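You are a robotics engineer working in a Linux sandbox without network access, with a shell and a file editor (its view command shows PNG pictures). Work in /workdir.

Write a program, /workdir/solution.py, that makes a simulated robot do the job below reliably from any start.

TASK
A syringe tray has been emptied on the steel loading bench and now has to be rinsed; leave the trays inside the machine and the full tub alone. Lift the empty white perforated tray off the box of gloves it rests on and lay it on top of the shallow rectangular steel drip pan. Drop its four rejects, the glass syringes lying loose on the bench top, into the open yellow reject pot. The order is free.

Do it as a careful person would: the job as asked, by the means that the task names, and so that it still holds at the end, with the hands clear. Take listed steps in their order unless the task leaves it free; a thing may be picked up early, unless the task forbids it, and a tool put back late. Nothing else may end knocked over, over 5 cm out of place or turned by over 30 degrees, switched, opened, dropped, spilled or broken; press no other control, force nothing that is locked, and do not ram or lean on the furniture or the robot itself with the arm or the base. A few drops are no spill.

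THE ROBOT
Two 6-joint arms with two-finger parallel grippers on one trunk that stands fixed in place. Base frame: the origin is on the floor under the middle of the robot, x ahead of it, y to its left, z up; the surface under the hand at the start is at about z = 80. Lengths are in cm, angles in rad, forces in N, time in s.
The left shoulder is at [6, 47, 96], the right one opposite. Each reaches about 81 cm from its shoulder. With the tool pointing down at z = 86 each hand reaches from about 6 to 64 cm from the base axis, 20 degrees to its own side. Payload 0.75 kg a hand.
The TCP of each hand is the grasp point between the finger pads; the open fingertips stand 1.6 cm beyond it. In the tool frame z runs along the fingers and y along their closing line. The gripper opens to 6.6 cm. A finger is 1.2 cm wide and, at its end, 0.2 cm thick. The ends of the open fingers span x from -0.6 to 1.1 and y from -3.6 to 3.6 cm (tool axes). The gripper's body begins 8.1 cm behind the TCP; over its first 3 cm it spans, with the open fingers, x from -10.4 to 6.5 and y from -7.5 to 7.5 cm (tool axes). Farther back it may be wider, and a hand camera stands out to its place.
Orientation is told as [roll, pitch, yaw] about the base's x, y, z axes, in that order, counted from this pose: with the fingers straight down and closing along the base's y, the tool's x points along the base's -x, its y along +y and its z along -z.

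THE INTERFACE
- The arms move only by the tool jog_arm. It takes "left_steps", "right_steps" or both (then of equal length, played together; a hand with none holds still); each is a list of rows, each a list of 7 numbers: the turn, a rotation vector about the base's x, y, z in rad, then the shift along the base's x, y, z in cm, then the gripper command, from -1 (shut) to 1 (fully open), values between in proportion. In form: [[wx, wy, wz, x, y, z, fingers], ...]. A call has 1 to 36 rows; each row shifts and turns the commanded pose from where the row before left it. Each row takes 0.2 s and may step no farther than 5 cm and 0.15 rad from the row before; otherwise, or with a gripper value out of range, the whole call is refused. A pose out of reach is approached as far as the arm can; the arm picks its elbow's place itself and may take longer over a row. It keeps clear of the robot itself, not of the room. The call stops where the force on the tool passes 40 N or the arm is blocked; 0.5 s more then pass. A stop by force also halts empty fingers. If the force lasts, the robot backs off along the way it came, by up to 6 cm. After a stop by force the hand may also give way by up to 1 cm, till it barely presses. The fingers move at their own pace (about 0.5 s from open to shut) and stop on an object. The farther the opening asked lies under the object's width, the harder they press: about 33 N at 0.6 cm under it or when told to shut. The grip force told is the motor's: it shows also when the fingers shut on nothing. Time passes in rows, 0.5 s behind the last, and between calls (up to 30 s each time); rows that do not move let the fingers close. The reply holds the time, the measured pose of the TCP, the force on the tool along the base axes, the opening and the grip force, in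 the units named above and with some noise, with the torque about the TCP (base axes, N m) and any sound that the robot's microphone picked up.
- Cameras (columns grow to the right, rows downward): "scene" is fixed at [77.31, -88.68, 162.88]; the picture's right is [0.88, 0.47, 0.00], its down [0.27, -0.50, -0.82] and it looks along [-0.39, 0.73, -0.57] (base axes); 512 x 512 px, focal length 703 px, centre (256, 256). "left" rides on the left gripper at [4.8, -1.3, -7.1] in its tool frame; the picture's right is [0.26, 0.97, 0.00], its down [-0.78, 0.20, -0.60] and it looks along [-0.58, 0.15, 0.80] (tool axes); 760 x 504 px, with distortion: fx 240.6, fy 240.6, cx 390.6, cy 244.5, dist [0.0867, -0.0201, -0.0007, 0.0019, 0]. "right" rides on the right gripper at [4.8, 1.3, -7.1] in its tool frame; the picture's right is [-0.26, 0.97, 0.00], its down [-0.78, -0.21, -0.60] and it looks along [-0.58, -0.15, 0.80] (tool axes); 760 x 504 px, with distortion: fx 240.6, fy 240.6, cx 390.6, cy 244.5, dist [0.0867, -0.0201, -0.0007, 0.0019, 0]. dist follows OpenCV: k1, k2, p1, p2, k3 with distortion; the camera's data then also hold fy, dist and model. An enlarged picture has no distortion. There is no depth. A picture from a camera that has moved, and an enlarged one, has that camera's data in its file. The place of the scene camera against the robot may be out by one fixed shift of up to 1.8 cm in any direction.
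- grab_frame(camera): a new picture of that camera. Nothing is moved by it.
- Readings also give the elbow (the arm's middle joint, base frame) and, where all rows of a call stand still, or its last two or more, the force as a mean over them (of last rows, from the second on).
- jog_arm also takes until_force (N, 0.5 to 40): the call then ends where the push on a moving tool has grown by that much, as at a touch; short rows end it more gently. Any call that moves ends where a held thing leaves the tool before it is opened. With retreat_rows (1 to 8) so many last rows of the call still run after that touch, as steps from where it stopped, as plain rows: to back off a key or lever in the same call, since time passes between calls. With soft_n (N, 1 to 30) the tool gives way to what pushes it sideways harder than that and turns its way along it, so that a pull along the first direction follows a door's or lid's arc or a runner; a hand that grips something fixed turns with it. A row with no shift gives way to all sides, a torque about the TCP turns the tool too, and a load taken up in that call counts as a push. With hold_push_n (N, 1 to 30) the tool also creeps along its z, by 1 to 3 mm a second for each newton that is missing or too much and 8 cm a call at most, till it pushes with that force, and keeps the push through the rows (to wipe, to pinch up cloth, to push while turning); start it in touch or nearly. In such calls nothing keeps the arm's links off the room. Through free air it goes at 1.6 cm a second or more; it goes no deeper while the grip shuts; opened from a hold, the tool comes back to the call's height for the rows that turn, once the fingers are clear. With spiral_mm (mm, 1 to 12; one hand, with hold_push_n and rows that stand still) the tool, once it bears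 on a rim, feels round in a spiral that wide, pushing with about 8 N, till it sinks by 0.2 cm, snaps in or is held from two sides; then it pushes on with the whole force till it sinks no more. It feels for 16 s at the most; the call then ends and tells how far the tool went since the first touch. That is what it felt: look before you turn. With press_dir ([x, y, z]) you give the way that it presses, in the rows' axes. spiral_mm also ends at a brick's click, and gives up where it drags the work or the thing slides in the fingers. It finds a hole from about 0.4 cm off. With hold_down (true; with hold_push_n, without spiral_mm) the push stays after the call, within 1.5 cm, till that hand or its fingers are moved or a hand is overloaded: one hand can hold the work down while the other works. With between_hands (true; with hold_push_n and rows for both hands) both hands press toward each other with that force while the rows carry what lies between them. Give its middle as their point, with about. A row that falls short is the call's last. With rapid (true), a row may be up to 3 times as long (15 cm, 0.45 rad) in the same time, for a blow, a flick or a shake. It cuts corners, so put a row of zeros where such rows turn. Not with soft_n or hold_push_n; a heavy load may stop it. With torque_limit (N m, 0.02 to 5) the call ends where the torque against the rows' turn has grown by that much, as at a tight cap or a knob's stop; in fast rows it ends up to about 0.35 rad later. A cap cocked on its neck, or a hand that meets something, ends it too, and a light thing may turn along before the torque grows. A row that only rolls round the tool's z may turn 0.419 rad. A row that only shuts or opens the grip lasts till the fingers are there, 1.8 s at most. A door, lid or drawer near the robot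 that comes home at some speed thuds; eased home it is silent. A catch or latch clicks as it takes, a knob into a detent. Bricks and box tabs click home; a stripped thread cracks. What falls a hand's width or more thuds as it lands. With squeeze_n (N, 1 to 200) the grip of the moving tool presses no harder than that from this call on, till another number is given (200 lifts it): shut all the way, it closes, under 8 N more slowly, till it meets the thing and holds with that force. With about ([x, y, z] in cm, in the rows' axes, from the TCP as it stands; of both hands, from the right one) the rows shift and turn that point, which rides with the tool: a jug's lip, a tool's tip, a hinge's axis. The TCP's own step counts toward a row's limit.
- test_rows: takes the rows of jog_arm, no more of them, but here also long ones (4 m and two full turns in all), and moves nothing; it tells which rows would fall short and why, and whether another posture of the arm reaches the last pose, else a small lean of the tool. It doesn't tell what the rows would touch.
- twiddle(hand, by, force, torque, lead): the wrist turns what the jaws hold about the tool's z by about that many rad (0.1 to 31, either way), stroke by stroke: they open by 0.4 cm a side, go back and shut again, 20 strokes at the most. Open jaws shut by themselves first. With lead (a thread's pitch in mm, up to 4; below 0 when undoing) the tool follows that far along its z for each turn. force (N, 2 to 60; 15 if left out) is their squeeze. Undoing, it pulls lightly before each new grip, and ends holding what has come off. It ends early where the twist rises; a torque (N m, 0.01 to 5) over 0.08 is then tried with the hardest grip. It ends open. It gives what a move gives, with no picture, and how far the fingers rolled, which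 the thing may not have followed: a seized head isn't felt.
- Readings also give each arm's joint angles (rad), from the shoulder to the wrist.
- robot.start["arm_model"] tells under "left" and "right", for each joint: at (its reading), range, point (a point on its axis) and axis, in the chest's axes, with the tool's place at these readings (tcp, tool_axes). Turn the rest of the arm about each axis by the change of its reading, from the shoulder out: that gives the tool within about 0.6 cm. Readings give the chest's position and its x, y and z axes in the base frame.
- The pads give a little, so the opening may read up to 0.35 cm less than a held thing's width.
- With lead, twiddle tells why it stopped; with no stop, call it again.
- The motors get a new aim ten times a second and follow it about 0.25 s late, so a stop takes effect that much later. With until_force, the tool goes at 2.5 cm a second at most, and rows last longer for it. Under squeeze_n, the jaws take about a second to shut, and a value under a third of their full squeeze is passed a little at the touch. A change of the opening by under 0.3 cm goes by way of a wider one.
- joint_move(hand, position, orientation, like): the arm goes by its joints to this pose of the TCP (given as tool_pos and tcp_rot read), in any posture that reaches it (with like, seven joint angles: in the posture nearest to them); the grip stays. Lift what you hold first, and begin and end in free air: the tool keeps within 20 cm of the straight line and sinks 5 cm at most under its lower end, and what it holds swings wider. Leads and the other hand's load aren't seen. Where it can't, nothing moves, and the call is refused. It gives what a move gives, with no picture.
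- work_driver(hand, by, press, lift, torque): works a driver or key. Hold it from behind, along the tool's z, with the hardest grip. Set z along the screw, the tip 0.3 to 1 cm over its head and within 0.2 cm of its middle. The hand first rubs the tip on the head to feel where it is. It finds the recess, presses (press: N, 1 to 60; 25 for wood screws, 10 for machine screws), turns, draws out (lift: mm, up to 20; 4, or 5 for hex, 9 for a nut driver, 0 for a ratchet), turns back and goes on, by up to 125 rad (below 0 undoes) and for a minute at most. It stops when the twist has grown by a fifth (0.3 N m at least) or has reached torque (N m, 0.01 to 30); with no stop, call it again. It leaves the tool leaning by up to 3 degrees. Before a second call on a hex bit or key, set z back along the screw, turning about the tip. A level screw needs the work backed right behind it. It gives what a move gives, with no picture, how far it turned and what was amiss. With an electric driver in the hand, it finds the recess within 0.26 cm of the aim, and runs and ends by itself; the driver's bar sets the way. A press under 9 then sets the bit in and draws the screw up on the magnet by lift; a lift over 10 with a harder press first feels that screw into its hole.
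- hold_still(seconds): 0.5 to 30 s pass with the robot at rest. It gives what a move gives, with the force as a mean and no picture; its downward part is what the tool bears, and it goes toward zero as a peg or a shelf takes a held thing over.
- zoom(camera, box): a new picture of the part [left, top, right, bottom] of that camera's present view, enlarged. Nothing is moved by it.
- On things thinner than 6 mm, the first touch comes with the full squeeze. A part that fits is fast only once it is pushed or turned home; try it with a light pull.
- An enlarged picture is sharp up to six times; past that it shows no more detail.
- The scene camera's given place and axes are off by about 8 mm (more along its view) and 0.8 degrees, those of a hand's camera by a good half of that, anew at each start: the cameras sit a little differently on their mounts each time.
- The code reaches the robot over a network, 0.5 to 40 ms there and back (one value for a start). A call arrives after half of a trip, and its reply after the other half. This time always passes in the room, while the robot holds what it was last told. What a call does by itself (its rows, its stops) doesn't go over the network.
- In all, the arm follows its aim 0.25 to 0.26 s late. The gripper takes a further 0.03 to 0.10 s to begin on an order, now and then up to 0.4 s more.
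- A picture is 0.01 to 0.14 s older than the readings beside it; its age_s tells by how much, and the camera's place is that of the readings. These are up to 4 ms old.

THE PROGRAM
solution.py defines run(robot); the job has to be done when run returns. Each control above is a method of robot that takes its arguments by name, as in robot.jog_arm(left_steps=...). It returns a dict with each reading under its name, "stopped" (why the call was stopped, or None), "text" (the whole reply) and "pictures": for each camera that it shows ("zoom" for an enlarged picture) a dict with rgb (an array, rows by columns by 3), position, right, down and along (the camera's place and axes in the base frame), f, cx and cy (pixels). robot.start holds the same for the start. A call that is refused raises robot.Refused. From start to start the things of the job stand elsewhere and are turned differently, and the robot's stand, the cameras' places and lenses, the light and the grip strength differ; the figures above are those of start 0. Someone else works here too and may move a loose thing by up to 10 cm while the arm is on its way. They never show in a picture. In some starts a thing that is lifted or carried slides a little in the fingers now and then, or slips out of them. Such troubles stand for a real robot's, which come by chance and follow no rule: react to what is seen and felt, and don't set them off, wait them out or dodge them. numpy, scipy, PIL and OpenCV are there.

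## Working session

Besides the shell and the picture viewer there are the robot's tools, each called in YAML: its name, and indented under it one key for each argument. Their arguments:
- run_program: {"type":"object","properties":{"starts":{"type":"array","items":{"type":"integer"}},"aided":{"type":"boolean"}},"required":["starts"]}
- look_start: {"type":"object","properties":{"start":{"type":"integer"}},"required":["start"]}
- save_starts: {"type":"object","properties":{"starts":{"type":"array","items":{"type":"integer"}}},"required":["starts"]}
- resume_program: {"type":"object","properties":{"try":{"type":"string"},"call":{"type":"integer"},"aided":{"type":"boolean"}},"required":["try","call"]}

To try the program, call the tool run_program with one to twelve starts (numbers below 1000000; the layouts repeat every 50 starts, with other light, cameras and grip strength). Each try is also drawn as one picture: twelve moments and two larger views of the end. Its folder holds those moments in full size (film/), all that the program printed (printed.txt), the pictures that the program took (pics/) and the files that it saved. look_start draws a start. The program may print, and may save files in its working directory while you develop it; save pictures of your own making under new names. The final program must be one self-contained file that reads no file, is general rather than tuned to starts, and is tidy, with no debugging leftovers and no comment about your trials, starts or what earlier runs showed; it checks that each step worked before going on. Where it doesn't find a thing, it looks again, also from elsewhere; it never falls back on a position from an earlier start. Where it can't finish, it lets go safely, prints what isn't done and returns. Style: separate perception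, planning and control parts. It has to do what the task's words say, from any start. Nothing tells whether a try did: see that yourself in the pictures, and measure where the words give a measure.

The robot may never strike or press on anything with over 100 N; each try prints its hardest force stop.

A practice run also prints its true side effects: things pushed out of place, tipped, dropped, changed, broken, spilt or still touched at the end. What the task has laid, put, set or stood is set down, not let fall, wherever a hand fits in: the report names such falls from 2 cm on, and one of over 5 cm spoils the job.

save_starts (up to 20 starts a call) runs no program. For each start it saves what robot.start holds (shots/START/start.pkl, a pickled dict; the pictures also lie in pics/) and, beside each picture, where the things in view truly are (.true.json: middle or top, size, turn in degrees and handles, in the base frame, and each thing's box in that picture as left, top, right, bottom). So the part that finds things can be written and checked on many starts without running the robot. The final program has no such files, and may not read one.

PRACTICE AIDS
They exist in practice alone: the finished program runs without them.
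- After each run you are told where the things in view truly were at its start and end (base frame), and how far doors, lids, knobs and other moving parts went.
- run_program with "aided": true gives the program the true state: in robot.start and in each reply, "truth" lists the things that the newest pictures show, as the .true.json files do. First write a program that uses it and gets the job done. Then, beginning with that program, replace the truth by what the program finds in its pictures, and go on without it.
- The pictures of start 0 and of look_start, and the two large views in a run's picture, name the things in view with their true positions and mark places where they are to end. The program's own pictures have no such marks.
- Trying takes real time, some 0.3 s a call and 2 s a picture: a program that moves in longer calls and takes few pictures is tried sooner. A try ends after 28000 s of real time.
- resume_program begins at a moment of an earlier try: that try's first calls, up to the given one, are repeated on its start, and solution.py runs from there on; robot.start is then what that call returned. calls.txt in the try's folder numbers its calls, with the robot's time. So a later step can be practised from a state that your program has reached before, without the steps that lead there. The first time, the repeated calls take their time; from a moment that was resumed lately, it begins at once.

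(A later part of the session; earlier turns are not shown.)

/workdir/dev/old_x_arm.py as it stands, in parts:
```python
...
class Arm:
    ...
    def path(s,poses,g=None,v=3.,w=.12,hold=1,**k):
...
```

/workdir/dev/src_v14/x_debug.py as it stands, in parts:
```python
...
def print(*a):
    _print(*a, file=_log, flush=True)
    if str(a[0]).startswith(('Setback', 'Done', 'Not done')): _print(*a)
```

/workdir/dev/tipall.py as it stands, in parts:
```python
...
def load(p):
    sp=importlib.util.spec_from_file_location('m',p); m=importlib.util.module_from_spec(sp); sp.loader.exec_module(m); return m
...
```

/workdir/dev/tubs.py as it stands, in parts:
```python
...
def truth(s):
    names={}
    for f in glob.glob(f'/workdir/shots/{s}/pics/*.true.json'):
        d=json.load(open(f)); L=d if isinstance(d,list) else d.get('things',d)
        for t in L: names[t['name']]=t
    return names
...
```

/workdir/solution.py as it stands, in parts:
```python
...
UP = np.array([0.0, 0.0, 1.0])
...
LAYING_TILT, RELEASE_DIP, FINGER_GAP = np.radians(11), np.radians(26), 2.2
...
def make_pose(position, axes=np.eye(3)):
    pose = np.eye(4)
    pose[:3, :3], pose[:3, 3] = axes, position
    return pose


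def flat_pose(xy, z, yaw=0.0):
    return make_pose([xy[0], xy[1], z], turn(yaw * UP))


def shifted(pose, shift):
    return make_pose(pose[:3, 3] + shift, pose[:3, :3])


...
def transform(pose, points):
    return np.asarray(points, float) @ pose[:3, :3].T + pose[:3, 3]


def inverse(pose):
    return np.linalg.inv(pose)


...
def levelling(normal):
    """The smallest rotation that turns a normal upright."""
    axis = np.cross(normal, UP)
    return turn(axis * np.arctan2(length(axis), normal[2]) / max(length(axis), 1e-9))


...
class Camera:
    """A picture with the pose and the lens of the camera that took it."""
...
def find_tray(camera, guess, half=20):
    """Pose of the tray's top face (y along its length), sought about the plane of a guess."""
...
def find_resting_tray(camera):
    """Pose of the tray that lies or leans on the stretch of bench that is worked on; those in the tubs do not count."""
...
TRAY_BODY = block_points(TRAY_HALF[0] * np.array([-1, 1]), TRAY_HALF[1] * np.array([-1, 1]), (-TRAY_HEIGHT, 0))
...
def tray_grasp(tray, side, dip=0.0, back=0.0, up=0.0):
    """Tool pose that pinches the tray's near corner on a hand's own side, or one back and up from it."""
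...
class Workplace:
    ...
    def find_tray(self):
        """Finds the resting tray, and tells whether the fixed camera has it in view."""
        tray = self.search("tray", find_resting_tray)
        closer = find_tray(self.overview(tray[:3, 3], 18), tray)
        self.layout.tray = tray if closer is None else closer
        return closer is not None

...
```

View /workdir/dev/m.png

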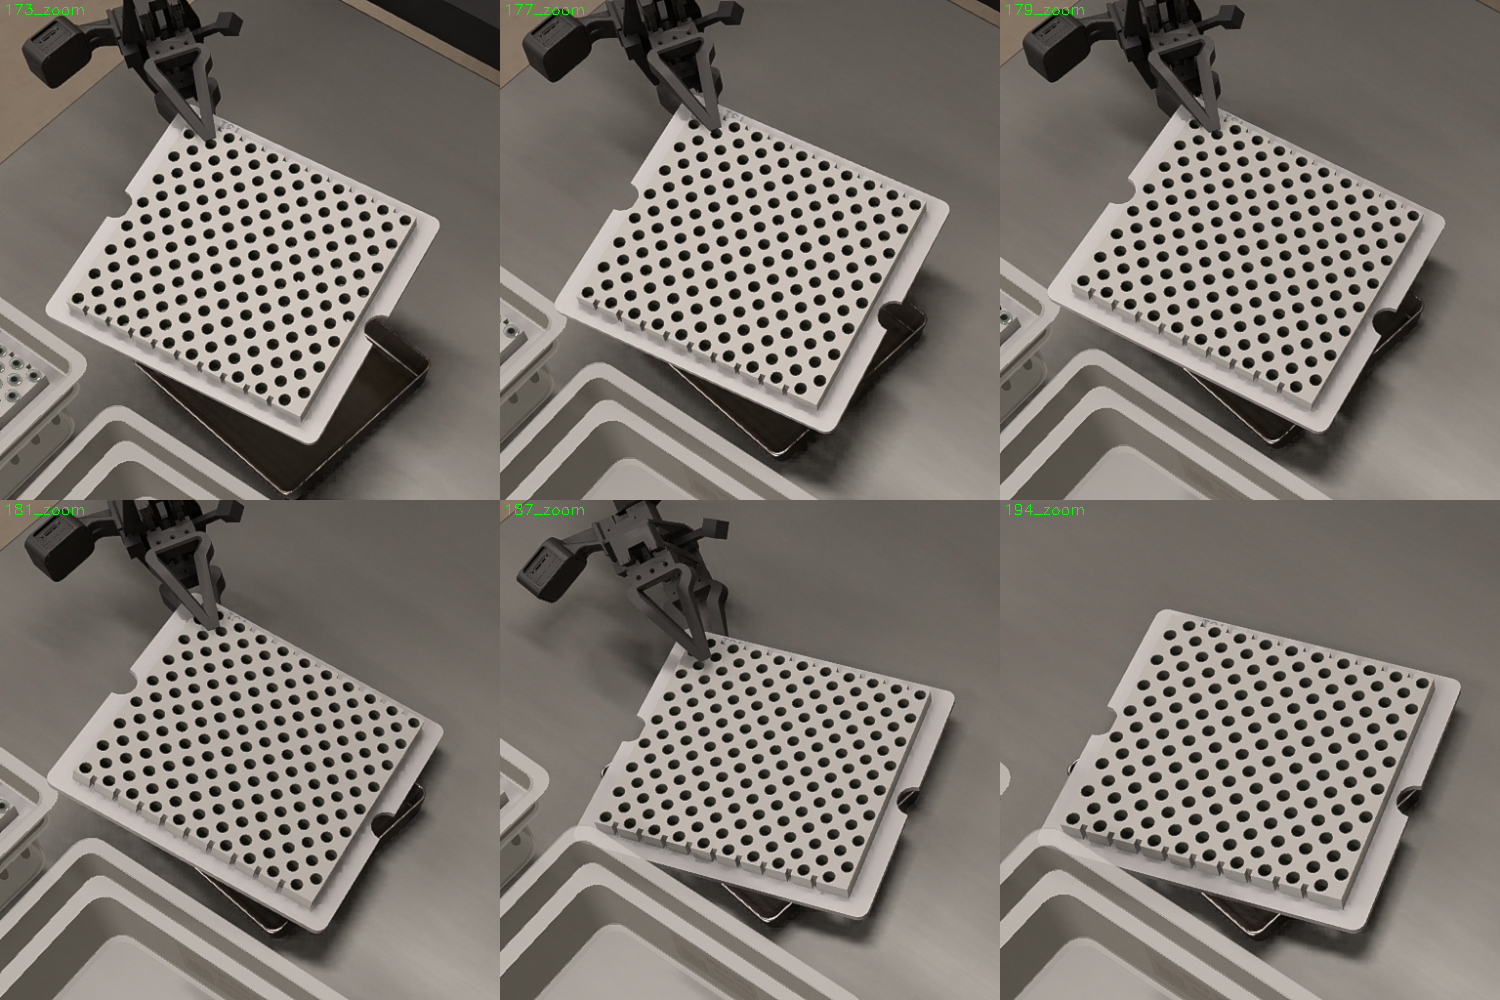

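```bash
cd /workdir/dev; cat tubs.py; python3 tubs.py | head -70; cat src/l_room.py src/n_trayplan.py
```

```text
import pickle,sys,json,glob,numpy as np,cv2
sys.path.insert(0,'/workdir'); sys.dont_write_bytecode=True
from solution import *
def truth(s):
    names={}
    for f in glob.glob(f'/workdir/shots/{s}/pics/*.true.json'):
        d=json.load(open(f)); L=d if isinstance(d,list) else d.get('things',d)
        for t in L: names[t['name']]=t
    return names
def scene(s):
    st=pickle.load(open(f'/workdir/shots/{s}/start.pkl','rb'))
    c=Camera(st['pictures']['scene']); t=find_resting_tray(c)
    if t is not None:
        T=truth(s)['empty syringe tray']['centre']
        level = make_pose(np.r_[T[:2], 88.5], levelling(t[:3, 2]) @ t[:3, :3])
        c.pose=level@inverse(t)@c.pose
    return st,c
if __name__=='__main__':
    ims=[]
    for s in map(int,sys.argv[1:]):
        st,c=scene(s); T=truth(s)['empty syringe tray']['centre']
        sc=5
        X,Y=np.meshgrid(np.arange(40,105,1/sc)+T[0]-52,np.arange(-60,20,1/sc)+T[1]-23)
        P=np.stack([X,Y,np.full_like(X,89.6)],-1)
        uv=c.project(P.reshape(-1,3)).reshape(*X.shape,2).astype(np.float32)
        im=cv2.remap(np.ascontiguousarray(st['pictures']['scene']['rgb'][...,::-1]),uv[...,0],uv[...,1],cv2.INTER_CUBIC)
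        for x in range(40,105,10): cv2.line(im,((x-40)*sc,0),((x-40)*sc,im.shape[0]),(0,0,255) if x==70 else (0,160,0),1)
        for y in range(-60,20,10): cv2.line(im,(0,(y+60)*sc),(im.shape[1],(y+60)*sc),(0,0,255) if y==0 else (0,160,0),1)
        cv2.putText(im,str(s),(3,15),0,.6,(0,255,255),2); ims.append(im)
    while len(ims)%5: ims.append(0*ims[0])
    cv2.imwrite('m.png',np.vstack([np.hstack(ims[i:i+5]) for i in range(0,len(ims),5)]))
def block_points(x, y, z):
    """Points over the faces of a block given by three ranges."""
    ticks = [np.linspace(low, high, int((high - low) / 1.5) + 2) for low, high in (x, y, z)]
    grid = np.stack(np.meshgrid(*ticks), -1).reshape(-1, 3)
    return grid[np.any([np.isin(grid[:, i], ticks[i][[0, -1]]) for i in range(3)], axis=0)]


def finger_points(opening):
    """Points over both fingers, in the tool frame; a finger widens and thickens from its tip."""
    points = []
    for back in np.arange(0, 9.7, 0.8):
        share = min(back / 7.3, 1)
        for x in np.linspace(-0.3 - share, 0.75 + 2.35 * share, 3):
            points += [[x, side * (opening / 2 + thickness), FINGER_TIP - back]
                       for side in (-1, 1) for thickness in (0, 0.2 + 2.2 * share)]
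    return np.array(points)


GRIPPER_BODY = np.vstack([block_points((-2, 2.5), (-7.5, 7.5), (-11.2, -8.1)),
                          block_points((-3, 3), (-3, 3), (-16, -11.2)),
                          block_points((-10.4, -6), (-2.2, 2.2), (-14, -9)),
                          block_points((4, 6.5), (-2.5, 2.5), (-9, -6.8))])
TRAY_BODY = block_points(TRAY_HALF[0] * np.array([-1, 1]), TRAY_HALF[1] * np.array([-1, 1]), (-TRAY_HEIGHT, 0))
SYRINGE_BODY = block_points(SYRINGE_LENGTH / 2 * np.array([-1, 1]), (-0.4, 0.4), (-0.4, 0.4))


def balls(points, radius):
    return np.c_[points, np.full(len(points), radius)]


def tray_balls(tray):
    """Balls that cover the tray."""
    return np.zeros((0, 4)) if tray is None else balls(transform(tray, TRAY_BODY[TRAY_BODY[:, 2] == 0] - UP), 1.8)


def arm_balls(kinematics, joints, shift=np.zeros(3)):
    """Balls that cover an arm, which lies at a shift from where its joints put it."""
    elbow, wrist, tool = kinematics.frames(joints)
    corners = [kinematics.shoulder, elbow, wrist, transform(tool, -12 * UP)]
    links = np.linspace(corners[:-1], corners[1:], 12).reshape(-1, 3)
    hand = transform(tool, np.vstack([GRIPPER_BODY, finger_points(TRAY_HEIGHT)]))
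    return np.vstack([balls(links + shift, 5), balls(hand + shift, 1.8)])


def block_distance(points, top, half, height):
    """Signed distance from points to a block, given the pose of its top face."""
    local = np.abs(transform(inverse(top), points) + height / 2 * UP) - np.r_[half, height / 2]
    return length(np.maximum(local, 0)) + np.minimum(local.max(axis=1), 0)


class Layout:
    """Where the things stand, each as the pose of its top face, and how near something comes to them."""

    def __init__(self, tray=None, box=None, pan=None, pot=None):
        self.tray, self.box, self.pan, self.pot = tray, box, pan, pot
        self.back_edge = TUBS_X

    def distance(self, name, points):
        """How far each point is from a named thing; infinitely far from one that has not been found."""
        if name == "bench":
            return points[:, 2] - BENCH_Z
        if name == "stand":
            return length(np.maximum(points[:, ::2] - STAND_EDGE, 0))
        top = getattr(self, name.split()[0])
        if top is None:
            return np.full(len(points), np.inf)
        if name in ("pot", "pot wall"):
            local = transform(inverse(top), points)
            outside = length(local[:, :2]) - POT_RADIUS
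            if name == "pot wall":
                outside = np.abs(outside + 0.3) - 0.3
            return np.hypot(np.maximum(outside, 0), np.maximum(local[:, 2], 0))
        sizes = {"tray": (TRAY_HALF, TRAY_HEIGHT), "box": (BOX_HALF, BOX_HEIGHT), "pan": (PAN_HALF, PAN_HEIGHT)}
        return block_distance(points, top, *sizes[name])

    def clearance(self, points, names):
        return min(self.distance(name, points).min() for name in names)

    def lies_open(self, point, eye):
        """Whether a point is on the stretch of bench that is worked on, with no tall thing between it and an eye."""
        return (np.all(np.abs(point[:2] - WORK_CENTRE) < WORK_HALF - [0, 8])
                and self.clearance(np.linspace(point, eye, 40), ("pot", "box", "tray")) > 0)

    def arm_clearance(self, kinematics, joints, names):
        """Least distance of the gripper's body, the wrist and the forearm from the named things."""
        elbow, wrist, tool = kinematics.frames(joints)
        knuckle = wrist + np.outer(np.linspace(-2, 3, 3), tool[:3, 2])
        return min(self.clearance(transform(tool, GRIPPER_BODY), names), self.clearance(knuckle, names) - 4.2,
                   self.clearance(np.linspace(wrist, elbow, 9), names) - 3.2)


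def tray_grasp(tray, side, dip=0.0, back=0.0, up=0.0):
    """Tool pose that pinches the tray's near corner on a hand's own side, or one back and up from it."""
    sign = 1 if side == "left" else -1
    corner = np.r_[TRAY_HALF * [-1, sign], 0]
    inward = -corner / length(corner)
    place = corner + (PINCH_DEPTH - FINGER_TIP - back) * inward + (up - TRAY_HEIGHT / 2) * UP
    return tray @ make_pose(place, tool_axes(azimuth_of(inward), dip, -sign * np.pi / 2))


def held_tray(tool, side):
    """Pose of the tray that a hand holds by its corner."""
    return tool @ inverse(tray_grasp(np.eye(4), side))


def rests_at(tray, height):
    """Whether the tray lies level on something of that height."""
    return tilt_of(tray) < 0.035 and abs(tray[2, 3] - TRAY_HEIGHT - height) < 0.4


def comfortable(chain):
    """Whether postures keep well away from a stretched elbow and a straight wrist."""
    return chain is not None and all(joints[2] > 1.1 and joints[4] < -0.25 for joints in chain)


def laying_poses(pan, side, rest):
    """Tool poses that lay the tray at rest: far edge on the pan's rim, near edge let down, fingers drawn out."""
    flat = tray_grasp(rest, side)
    inward = heading(azimuth_of(flat[:3, 2]))
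    across = np.cross(UP, inward)
    rim = rim_points(pan)
    under = np.all(np.abs(transform(inverse(rest), rim)[:, :2]) < TRAY_HALF - TRAY_FLANGE + 0.3, axis=1)
    touch = turned_about(flat, rim[np.argmax(rim @ inward + 100 * under)], LAYING_TILT * across)
    # The tray's corner rides down on the lower finger, which pitches about it as the grip opens.
    corner = transform(flat, [0, 0, FINGER_TIP - PINCH_DEPTH]) - TRAY_HEIGHT / 2 * UP
    release = turned_about(shifted(flat, (FULL_OPENING - TRAY_HEIGHT) / 2 * UP), corner, RELEASE_DIP * across)
    release = shifted(release, -0.2 * UP)
    return touch, release, shifted(release, -8 * inward)


def pinch_poses(tray, side, dip):
    """Tool poses to view the tray, to stand before its corner and to have the corner between the fingers."""
    return [tray_grasp(tray, side, dip, back, up) for back, up in PINCH_STEPS]


def scoop_poses(tray, side, pan):
    """The same for a tray that lies low, where the lower finger has to come in along the bench."""
    _, release, clear = laying_poses(pan, side, tray)
    return tray_grasp(tray, side, RELEASE_DIP, *PINCH_STEPS[0]), clear, release


def plan_pinch(kinematics, layout, side):
    """The cost, the tray's pose as held, the poses and whether they scoop, for taking the resting tray; or None."""
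    options = []
    for tray in (layout.tray, layout.tray @ flat_pose([0, 0], 0, np.pi)):
        ways = [(abs(more), pinch_poses(tray, side, PINCH_DIP + more), False) for more in np.radians([0, -12, 10])]
        for effort, poses, scoop in ways + [(2, scoop_poses(tray, side, layout.pan), True)]:
            chain = kinematics.trace([*poses, tray_grasp(shifted(tray, 15 * UP), side)], WRIST_UP, 0.02)
            if chain is None:
                continue
            fingers = np.vstack([transform(pose, finger_points(FULL_OPENING)) for pose in poses])
            room = min(layout.arm_clearance(kinematics, joints, ("stand", "pot", "pan", "box")) for joints in chain)
            height = min(layout.arm_clearance(kinematics, joints, ["bench"]) for joints in chain)
            if (min(room, height) > 1 and layout.clearance(fingers, ("pot", "pan", "box")) > 0.3
                    and layout.clearance(fingers, ["bench"]) > -0.3):
                options.append((effort + max(0, 4 - room) + 3 * (not comfortable(chain)), tray, poses, scoop))
    return min(options, key=lambda option: option[0], default=None)


def plan_laying(kinematics, layout, side, finger_gap=FINGER_GAP):
    """The cost and the resting pose of the best way for an arm to lay the tray on the pan; None if it has none."""
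    names, options = ("pot", "box", "stand"), []
    for yaw, offset in itertools.product(np.radians(np.arange(-60, 61, 4)), LAYING_OFFSETS):
        rest = flat_pose(layout.pan[:3, 3], layout.pan[2, 3] + TRAY_HEIGHT, yaw)
        rest = shifted(rest, -offset * tray_grasp(rest, side)[:3, 2])
        touch, release, clear = laying_poses(layout.pan, side, rest)
        chain = kinematics.trace([shifted(touch, 10 * UP), touch, release, clear], WRIST_UP, 0.03)
        gap = layout.clearance(transform(release, finger_points(FULL_OPENING)), ("pan", "box"))
        if chain is None or gap < 0.5:
            continue
        outline = transform(rest, TRAY_BODY)
        room = min(layout.arm_clearance(kinematics, joints, names) for joints in chain[1:])
        margin = layout.clearance(outline, ("pot", "box"))
        cramp = max(max(0, 0.35 + joints[4]) + max(0, joints[2] - 2.5, 1.1 - joints[2]) for joints in chain)
        # The tubs stand behind the pan, so the less the tray juts out that way the better.
        far_edge = outline[:, 0].max()
        jut = 0.25 * (far_edge - layout.pan[0, 3] - TRAY_HALF[0]) + 4 * max(0, far_edge - layout.back_edge)
        skew = abs(wrap(yaw - azimuth_of(layout.pan[:3, 0]), np.pi / 2))
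        if room > 1 and margin > 0.2:
            options.append((LAYING_OFFSETS[offset] + jut + skew + max(0, 4 - room) + max(0, 2 - margin)
                            + 2 * max(0, finger_gap - gap) + 5 * cramp, rest))
    return min(options, key=lambda option: option[0], default=None)


def plan_tray_pick(arms, layout, penalties):
    """The side that is to take the resting tray, so that it or the other can lay it, and its pinch; or None."""
    pinches = {side: plan_pinch(kinematics, layout, side) for side, kinematics in arms.items()}
    layings = {side: plan_laying(kinematics, layout, side) for side, kinematics in arms.items()}
    options = [(pinches[a][0] + penalties[a] + layings[b][0] + (a != b), a)
               for a in arms for b in arms if pinches[a] and layings[b]]
    return (min(options)[1], *pinches[min(options)[1]][1:]) if options else None


def aside_poses(kinematics, side, pan, camera):
    """Poses to hold the tray in, those first that leave a camera the freest view of the pan and around it."""
    area, options = np.vstack([rim_points(pan @ np.diag([size, size, 1, 1])) for size in (0.5, 1, 1.6)]), []
    for x, y, higher in itertools.product((46, 54), range(-36, 37, 9), (2, 12)):
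        tray = flat_pose([x, y], HANDOVER_Z + higher)
        chain = kinematics.trace([tray_grasp(tray, side)], WRIST_UP, 0.05)
        if comfortable(chain):
            openness = camera.behind(np.vstack([tray_balls(tray), arm_balls(kinematics, chain[0])])).sees(area).mean()
            options.append((0.002 * length(tray[:3, 3] - pan[:3, 3]) - openness, tray))
    return [tray for _, tray in sorted(options, key=lambda option: option[0])]

Traceback (most recent call last):
  File "/workdir/dev/tubs.py", line 31, in <module>
    cv2.imwrite('m.png',np.vstack([np.hstack(ims[i:i+5]) for i in range(0,len(ims),5)]))
                        ~~~~~~~~~^^^^^^^^^^^^^^^^^^^^^^^^^^^^^^^^^^^^^^^^^^^^^^^^^^^^^^
ValueError: need at least one array to concatenate
```

```bash
cd /workdir/dev; ls ../shots | sort -n | tr '\n' ' '; cat layeval.py; python3 tubs.py 0 1 2 3 4 5 6 7 8 9 10 11 12 13 14
```

```text
0 1 2 3 4 5 6 7 8 9 10 11 12 13 14 15 16 17 18 19 20 21 22 23 24 25 26 27 28 29 30 31 32 33 34 35 36 37 38 39 40 41 42 43 44 45 46 47 48 49 import pickle,sys,json,glob,importlib.util,numpy as np
sys.dont_write_bytecode=True
def load(p):
    sp=importlib.util.spec_from_file_location('m',p); m=importlib.util.module_from_spec(sp); sp.loader.exec_module(m); return m
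OLD,NEW=load('/workdir/dev/final_v12.py'),load('/workdir/solution.py')
from multiprocessing import Pool
def truth(s):
    names={}
    for f in glob.glob(f'/workdir/shots/{s}/pics/*.true.json'):
        d=json.load(open(f)); L=d if isinstance(d,list) else d.get('things',d)
        for t in L: names[t['name']]=t
    return names
def ev(S,st,T,pan,pot):
    K={s:S.Kinematics(st['arm_model'][s],np.array(st['chest position'])) for s in('left','right')}
    tray=S.flat_pose(T,88.5); L=S.Layout(tray,S.flat_pose(T,86.6),S.flat_pose(pan[:2],82.8,np.radians(pan[2]-90)),S.flat_pose(pot,91.7))
    p=S.plan_tray_pick(K,L,{'left':0,'right':0})
    if p is None: return None
    plans={s:S.plan_laying(K[s],L,s) for s in K}
    costs={s:q[0]+(s!=p[0]) for s,q in plans.items() if q}
    s=min(costs,key=costs.get); rest=plans[s][1]
    touch,release,clear=S.laying_poses(L.pan,s,rest)
    ch=K[s].trace([S.shifted(touch,10*S.UP),touch,release,clear],S.WRIST_UP,0.03)
    gap=L.clearance(S.transform(release,S.finger_points(6.6)),("pan","box"))
    o=S.transform(rest,S.TRAY_BODY)
    tub=min(S.block_distance(o,S.flat_pose([T[0]+18.7+12,T[1]-23-24],95),np.array([12,31]),20))
    return p[0][0]+s[0],round(np.degrees(S.azimuth_of(rest[:3,0]))),round(S.length(rest[:2,3]-L.pan[:2,3]),1),round(gap,1),round(tub,1),round(min(j[2] for j in ch),2),round(L.clearance(o,("pot","box")),1)
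def one(a):
    s,pan=a
    st=pickle.load(open(f'/workdir/shots/{s}/start.pkl','rb')); t=truth(s)
    T=t['empty syringe tray']['centre']; 
    if pan is None: pan=t['steel drip pan']['centre'][:2]+[t['steel drip pan']['yaw']]
    else: pan=[pan[0]+T[0]-52,pan[1]+T[1]-23,pan[2]]
    pot=t['reject pot']['centre']
    return s,np.round([pan[0]-T[0]+52,pan[1]-T[1]+23,pan[2]],1).tolist(),T[0],ev(OLD,st,T,pan,pot),ev(NEW,st,T,pan,pot)
if __name__=='__main__':
    if len(sys.argv)>1:
        rng=np.random.default_rng(1); jobs=[(int(rng.integers(50)),[rng.uniform(55,60.5),rng.uniform(-20,3),rng.uniform(0,180)]) for _ in range(int(sys.argv[1]))]
    else: jobs=[(s,None) for s in range(50)]
    print('start pan boxx | arms yaw offset gap tub elbow margin')
    with Pool(2) as p:
        for s,pan,T,a,b in p.map(one,jobs):
            f=lambda r: 'None' if r is None else ' '.join(map(str,r))
            if a!=b or a is None or a[4]<2.5: print(s,pan,T,'|',f(a),'|','same' if a==b else f(b))
```

View /workdir/dev/m.png

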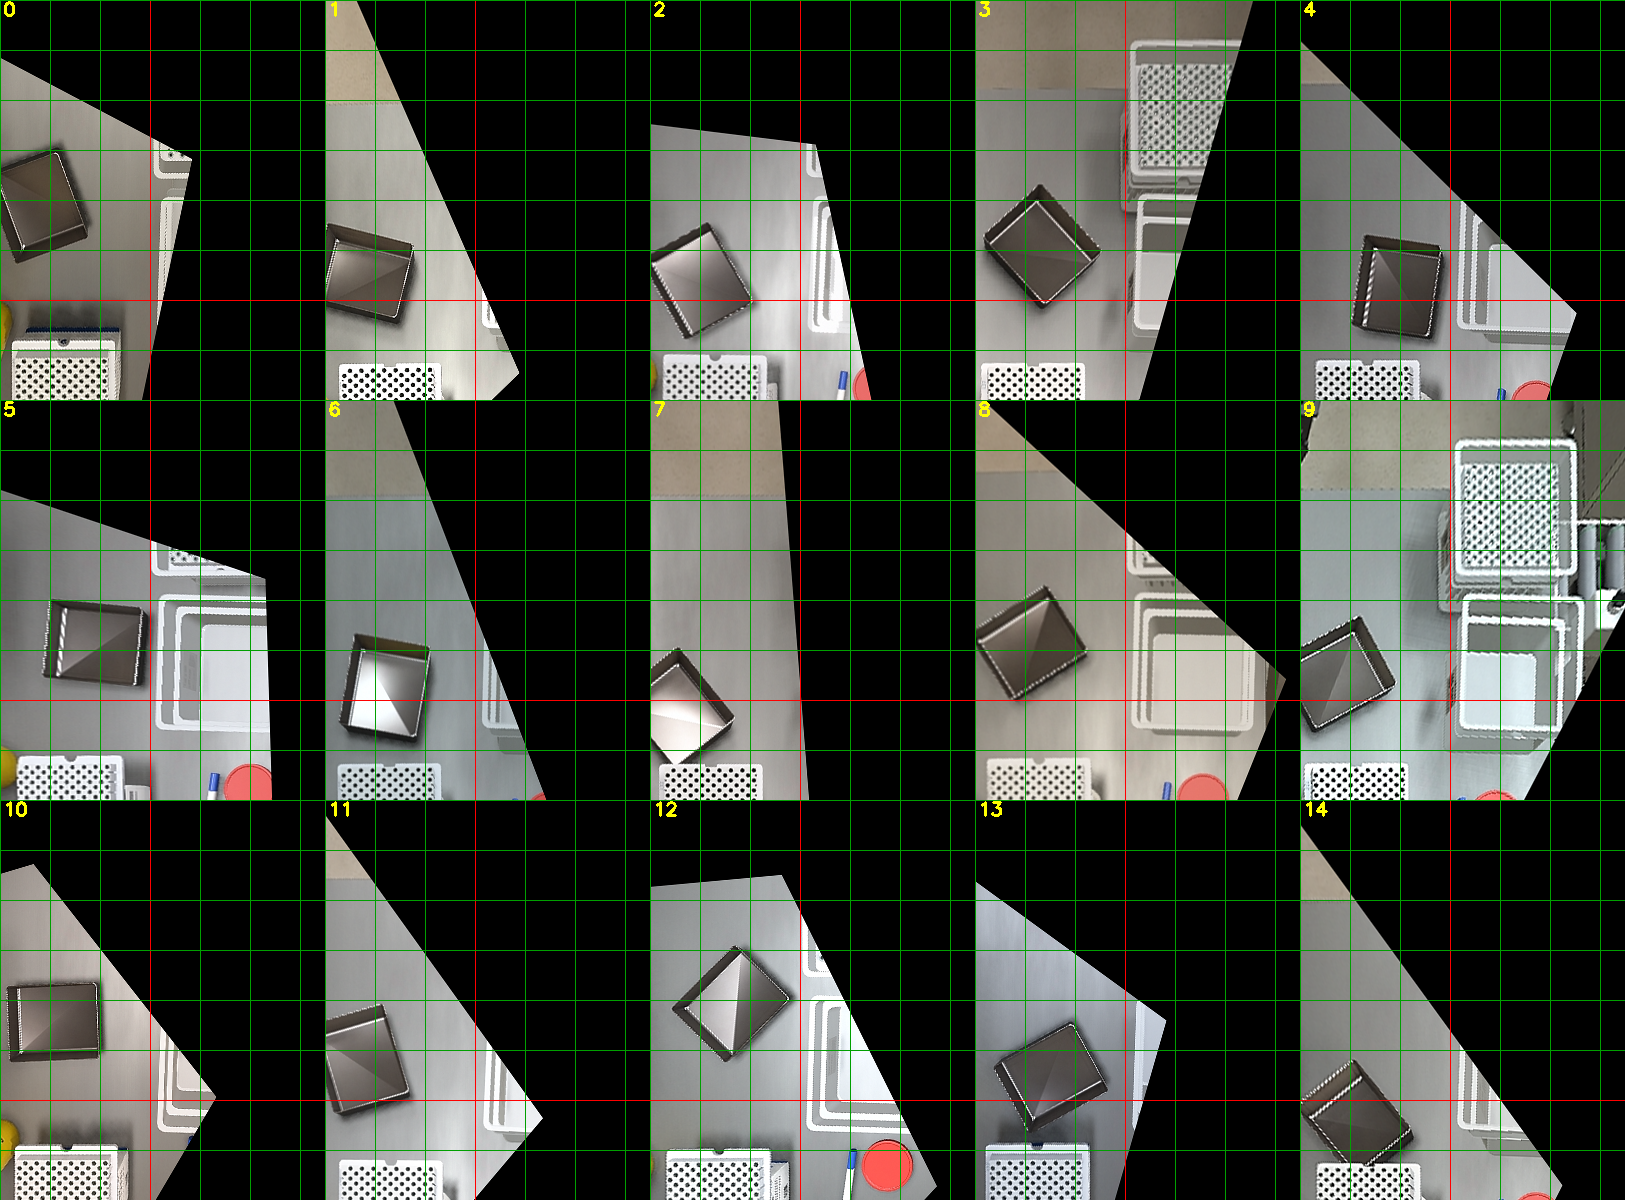

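```bash
cd /workdir/dev; cat laytilt.py; python3 - <<'EOF'
import sys; sys.argv=['x']
from tubs import truth
print([ (s,round(truth(s)['empty syringe tray']['centre'][0],1), round(truth(s)['steel drip pan']['centre'][0]-truth(s)['empty syringe tray']['centre'][0],1)) for s in range(50)])
print(truth(46).keys())
EOF
```

```text
import json,sys,glob,os,re,numpy as np,cv2
sys.path.insert(0,'/workdir'); sys.dont_write_bytecode=True
from solution import *
from multiprocessing import Pool
np.set_printoptions(precision=1,suppress=True)
def one(R):
    D=R+'/pics/'
    def cam(n):
        j=json.load(open(D+n+'.json')); j['rgb']=cv2.imread(D+n+'.png')[...,::-1]; return j
    try:
        t=find_resting_tray(Camera(cam('001_scene'))); seen=find_tray(Camera(cam('002_zoom')),t)
        level = make_pose(np.r_[seen[:2, 3], 88.5], levelling(seen[:3, 2]) @ seen[:3, :3]); fix=level@inverse(seen)
        Z=sorted(os.path.basename(f)[:-4] for f in glob.glob(D+'*_zoom.png'))
        c=Camera(cam(Z[-1]));c.pose=fix@c.pose
        end=find_tray(c,flat_pose([52,-5],84.7),35)
        out=[]
        for n,h in zip(Z[-6:-2],(11,4,1.5,.2)):
            c=Camera(cam(n));c.pose=fix@c.pose
            s=find_tray(c,shifted(end,(h+2)*UP))
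            out.append(s)
        ang=[np.degrees(length(pose_gap(a,b)[1])) if a is not None and b is not None else np.nan for a,b in zip(out[:-1],out[1:])]
        return R[-14:],np.array([np.degrees(tilt_of(s)) if s is not None else np.nan for s in out]),np.array(ang)
    except Exception as e: return R,repr(e),None
with Pool(8) as p:
    for r in p.map(one,sorted(sum([glob.glob(f'/workdir/runs/{k}_*') for k in sys.argv[1:]],[]))): print(*r)
[(0, 52.0, -7.2), (1, 52.0, -8.0), (2, 52.0, -6.1), (3, 57.0, 3.2), (4, 57.0, 3.2), (5, 52.0, 0.6), (6, 57.0, -2.5), (7, 52.0, -7.5), (8, 52.0, -4.0), (9, 52.0, -2.0), (10, 52.0, -5.3), (11, 57.0, -9.2), (12, 57.0, -0.5), (13, 52.0, 2.2), (14, 52.0, -6.7), (15, 52.0, -4.8), (16, 52.0, 3.3), (17, 52.0, 4.4), (18, 52.0, 0.9), (19, 52.0, -0.7), (20, 52.0, -2.2), (21, 52.0, 7.5), (22, 52.0, -6.2), (23, 52.0, -9.7), (24, 52.0, 1.8), (25, 57.0, 1.2), (26, 52.0, 3.1), (27, 57.0, 3.9), (28, 52.0, 3.7), (29, 52.0, 7.3), (30, 52.0, -2.3), (31, 57.0, 6.7), (32, 52.0, -5.2), (33, 52.0, -4.3), (34, 52.0, -5.0), (35, 57.0, -5.2), (36, 52.0, -3.1), (37, 52.0, 1.9), (38, 52.0, -3.7), (39, 52.0, -7.1), (40, 52.0, 0.9), (41, 52.0, -1.1), (42, 52.0, -2.7), (43, 52.0, 1.6), (44, 52.0, 0.9), (45, 52.0, 0.5), (46, 52.0, 7.3), (47, 57.0, -2.1), (48, 52.0, 2.1), (49, 52.0, 3.2)]
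dict_keys(['empty syringe tray', 'steel drip pan', 'sound sample syringe', 'reject pot', 'cracked sample syringe', 'tip cap', 'magnifying glass', 'sponge', 'batch card', 'wiping cloth', 'right bench drawer'])
```

```bash
cd /workdir/dev; cat > laytilt2.py <<'EOF'
import json,sys,glob,os,re,numpy as np,cv2
sys.path.insert(0,'/workdir'); sys.dont_write_bytecode=True
from solution import *
from multiprocessing import Pool
np.set_printoptions(precision=1,suppress=True,linewidth=200)
def one(R):
    D=R+'/pics/'
    def cam(n):
        j=json.load(open(D+n+'.json')); j['rgb']=cv2.imread(D+n+'.png')[...,::-1]; return j
    try:
        t=find_resting_tray(Camera(cam('001_scene'))); seen=find_tray(Camera(cam('002_zoom')),t)
        level = make_pose(np.r_[seen[:2, 3], 88.5], levelling(seen[:3, 2]) @ seen[:3, :3]); fix=level@inverse(seen)
        Z=sorted(os.path.basename(f)[:-4] for f in glob.glob(D+'*_zoom.png'))
        c=Camera(cam(Z[-1]));c.pose=fix@c.pose
        end=find_tray(c,flat_pose([52,-5],84.7),35)
        out=[]
        for n,h in zip(Z[-6:-2],(11,4,1.5,.2)):
            c=Camera(cam(n));c.pose=fix@c.pose
            s=find_tray(c,shifted(end,(h+2)*UP))
            out.append(s)
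        # planned normal: whichever hand's heading is nearer at h=11
        e=end if end[0,0]>0 else end@flat_pose([0,0],0,np.pi)
        best=None
        for side in('left','right'):
            d=tray_grasp(e,side)[:3,2]; n=np.sin(LAYING_TILT)*d+np.cos(LAYING_TILT)*UP
            dev=np.array([np.degrees(np.arccos(np.clip(s[:3,2]@n,-1,1))) if s is not None else np.nan for s in out])
            if best is None or np.nansum(dev)<np.nansum(best): best=dev
        far=[transform(s,TRAY_BODY)[:,0].max()-level[0,3] if s is not None else np.nan for s in out+[end]]
        return R[-14:],best,np.array(far)
    except Exception as e: return R,repr(e),None
with Pool(8) as p:
    for r in p.map(one,sorted(sum([glob.glob(f'/workdir/runs/{k}_*') for k in sys.argv[1:]],[]))): print(*r)
EOF
python3 laytilt2.py 028 033 034 039
```

```text
/028_start3009 [3.7 0.6 0.  0. ] [11.5 10.4 10.4 10.8 10.6]
/028_start3010 [1.1 0.  0.  0. ] [9.2 9.2 8.7 8.8 8.9]
/028_start3011 [1.9 1.5 0.8 0. ] [4.  4.8 4.6 4.4 4.3]
/028_start3012 [0. 0. 0. 0.] [10.  12.7 13.1 13.1 13.1]
/028_start3013 [0.  0.1 0.  0. ] [12.8 12.9 13.6 13.2 13. ]
/028_start3014 [2.4 1.6 1.1 1.1] [4.6 4.3 4.1 4.3 4.1]
/028_start3015 [1.3 1.1 0.  0. ] [6.1 6.  6.  6.1 6.1]
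/028_start3016 [0.9 0.6 0.7 0.5] [13.8 14.2 14.  14.  14. ]
/028_start3017 [1.6 1.1 1.  1. ] [14.7 16.1 15.7 15.6 15.5]
/028_start3018 [0.6 0.5 0.4 0.4] [11.4 12.3 11.9 11.8 11.7]
/028_start3035 [2.7 0.  0.  0. ] [ 8.7 10.1  9.9  9.6  9.8]
ns/028_start38 [0.6 1.  0.2 0. ] [8.9 8.4 8.1 8.8 8.6]
/033_start3021 [0. 0. 0. 0.] [17.2 18.  17.4 17.3 17.4]
/033_start3022 [1.  1.7 1.  0.8] [8.7 8.1 7.8 8.2 7.9]
/033_start3023 [1.6 2.  1.  0.4] [5.4 5.4 4.9 5.3 5. ]
/033_start3024 [0.9 1.3 0.2 0. ] [16.9 16.9 16.4 16.4 16.5]
/033_start3025 [0.8 0.  0.  0. ] [11.2 11.2 11.4 11.4 11.2]
/033_start3026 [0.8 1.1 0.3 0. ] [14.4 14.1 14.  14.3 14.2]
/033_start3027 [0.8 0.8 0.8 0.9] [15.6 14.5 14.4 14.6 14.9]
/033_start3028 [1.1 1.1 1.  1. ] [13.6 14.1 13.9 13.9 13.9]
/033_start3029 [3.6 0.  0.  0. ] [17.9 17.7 18.2 18.5 18.7]
/033_start3030 [1.5 1.2 0.  0. ] [9.1 9.  9.  9.1 9.1]
/033_start3031 [3.1 1.7 0.7 0.7] [22.3 20.2 19.9 19.8 20. ]
/033_start3032 [1.7 1.2 0.  0. ] [9.2 9.  8.9 9.1 9.1]
ns/034_start40 [0.  1.6 0.  0. ] [11.  11.2 10.8 11.2 11.5]
ns/034_start41 [1.1 0.7 0.7 0.8] [12.5 13.4 13.1 12.7 12.7]
ns/034_start42 [0.9 1.2 0.  0. ] [8.7 8.6 8.3 8.6 8.6]
ns/034_start43 [1.3 1.3 1.3 1.3] [17.3 17.7 17.8 17.7 17.8]
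ns/034_start44 [6.3 1.3 1.4 1.3] [15.  15.8 16.2 16.2 15.9]
ns/034_start45 [2.2 2.5 1.8 1.7] [12.5 12.6 12.5 12.3 12.6]
ns/034_start46 [11.9  0.   0.   0. ] [24.9 23.6 23.4 23.5 23.6]
ns/034_start47 [1.4 0.7 0.8 0.7] [10.3 10.4 10.3 10.2 10.5]
ns/034_start48 [0.9 1.3 1.2 0. ] [13.2 13.3 13.1 13.4 13.1]
ns/034_start49 [0.3 0.  0.  0. ] [13.9 14.3 14.2 14.2 14.1]
/039_start4003 [0. 0. 0. 0.] [12.5 12.9 12.8 12.6 12.6]
/039_start4004 [0. 0. 0. 0.] [13.  12.9 12.7 13.  13. ]
/039_start4012 [0. 0. 0. 0.] [10.4 10.1 10.1 10.3 10.3]
/039_start4017 [0.8 0.  0.  0.3] [16.1 17.2 17.2 16.9 16.6]
/039_start4021 [0.  0.  0.3 0. ] [17.4 17.9 17.6 17.7 18.2]
/039_start4027 [10.8 11.1 11.8 11.8] [12.7 12.8 12.8 12.8 13.1]
/039_start4029 [0. 0. 0. 0.] [15.7 16.7 16.8 16.8 17. ]
/039_start4031 [0. 0. 0. 0.] [14.9 16.8 16.1 15.8 15.6]
/039_start4043 [1.  0.9 0.9 0.7] [15.3 16.4 16.2 16.2 16. ]
/039_start4046 [0. 0. 0. 0.] [17.1 16.3 16.3 16.9 17. ]
/039_start5031 [1.9 0.  0.  0. ] [15.5 16.7 15.9 16.3 16. ]
/039_start5046 [ 2.8  1.5  5.8 11.5] [20.7 20.2 20.2 20.  20.8]
```

```bash
cd /workdir/dev; sed -i 's/d=tray_grasp(e,side)\[:3,2\]; n=/d=heading(azimuth_of(tray_grasp(e,side)[:3,2])); n=/' laytilt2.py; python3 laytilt2.py 028 033 034 039 | awk -F'[][]' '{print $1,$2}' | paste - - ; grep -n "TUBS_X\|back_edge" src/*.py
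```

```text
/028_start3009  3.8 1.1 0.6 0.3	/028_start3010  1.5 0.9 0.7 0.3
/028_start3011  2.  1.7 1.  0.6	/028_start3012  2.7 1.2 0.4 0.4
/028_start3013  0.9 1.3 0.3 0.3	/028_start3014  2.1 1.2 0.2 0.1
/028_start3015  1.6 1.5 0.4 0.4	/028_start3016  0.8 0.5 0.5 0.3
/028_start3017  1.2 0.5 0.2 0.3	/028_start3018  0.5 0.4 0.2 0.1
/028_start3035  2.8 0.3 0.2 0.7	ns/028_start38  1.  1.3 0.8 0.2
/033_start3021  0.5 0.3 0.3 0.1	/033_start3022  0.7 1.5 0.7 0.3
/033_start3023  1.6 2.  1.  0.5	/033_start3024  0.9 1.4 0.3 0.2
/033_start3025  1.2 0.8 0.3 0.4	/033_start3026  0.9 1.2 0.5 0.4
/033_start3027  0.5 0.5 0.5 0.7	/033_start3028  0.6 0.5 0.4 0.3
/033_start3029  3.7 0.2 0.4 0.3	/033_start3030  1.6 1.4 0.7 0.2
/033_start3031  3.  1.5 0.1 0.2	/033_start3032  1.9 1.4 0.6 0.3
ns/034_start40  0.9 2.  0.7 0.3	ns/034_start41  0.9 0.4 0.2 0.5
ns/034_start42  1.3 1.6 0.4 0.2	ns/034_start43  0.1 0.2 0.3 0.1
ns/034_start44  6.2 0.3 0.6 0.4	ns/034_start45  1.4 1.7 0.6 0.1
ns/034_start46  12.   0.2  0.9  0.3	ns/034_start47  1.2 0.2 0.4 0.2
ns/034_start48  1.1 1.4 1.4 0.3	ns/034_start49  1.  0.6 0.2 0.3
/039_start4003  0.5 0.3 0.5 0.4	/039_start4004  2.2 1.9 1.  0.1
/039_start4012  1.2 1.1 0.5 0.3	/039_start4017  0.8 0.1 0.1 0.3
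/039_start4021  0.  0.3 0.8 0.5	/039_start4027   9.9 10.2 11.  11. 
/039_start4029  3.4 1.2 0.5 0.3	/039_start4031  0.4 0.6 0.1 0.1
/039_start4043  0.7 0.6 0.6 0.2	/039_start4046  3.2 1.9 1.3 3.1
/039_start5031  3.5 2.5 0.9 0.5	/039_start5046   2.9  1.6  5.8 11.5
src/a_geom.py:19:STAND_EDGE, TUBS_X = np.array([17.0, 83.5]), 69.0
src/l_room.py:56:        self.back_edge = TUBS_X
src/n_trayplan.py:86:        jut = 0.25 * (far_edge - layout.pan[0, 3] - TRAY_HALF[0]) + 4 * max(0, far_edge - layout.back_edge)
src/s_tray.py:218:                self.layout.back_edge = min(self.layout.back_edge, transform(rest, TRAY_BODY)[:, 0].max() - 3)
```

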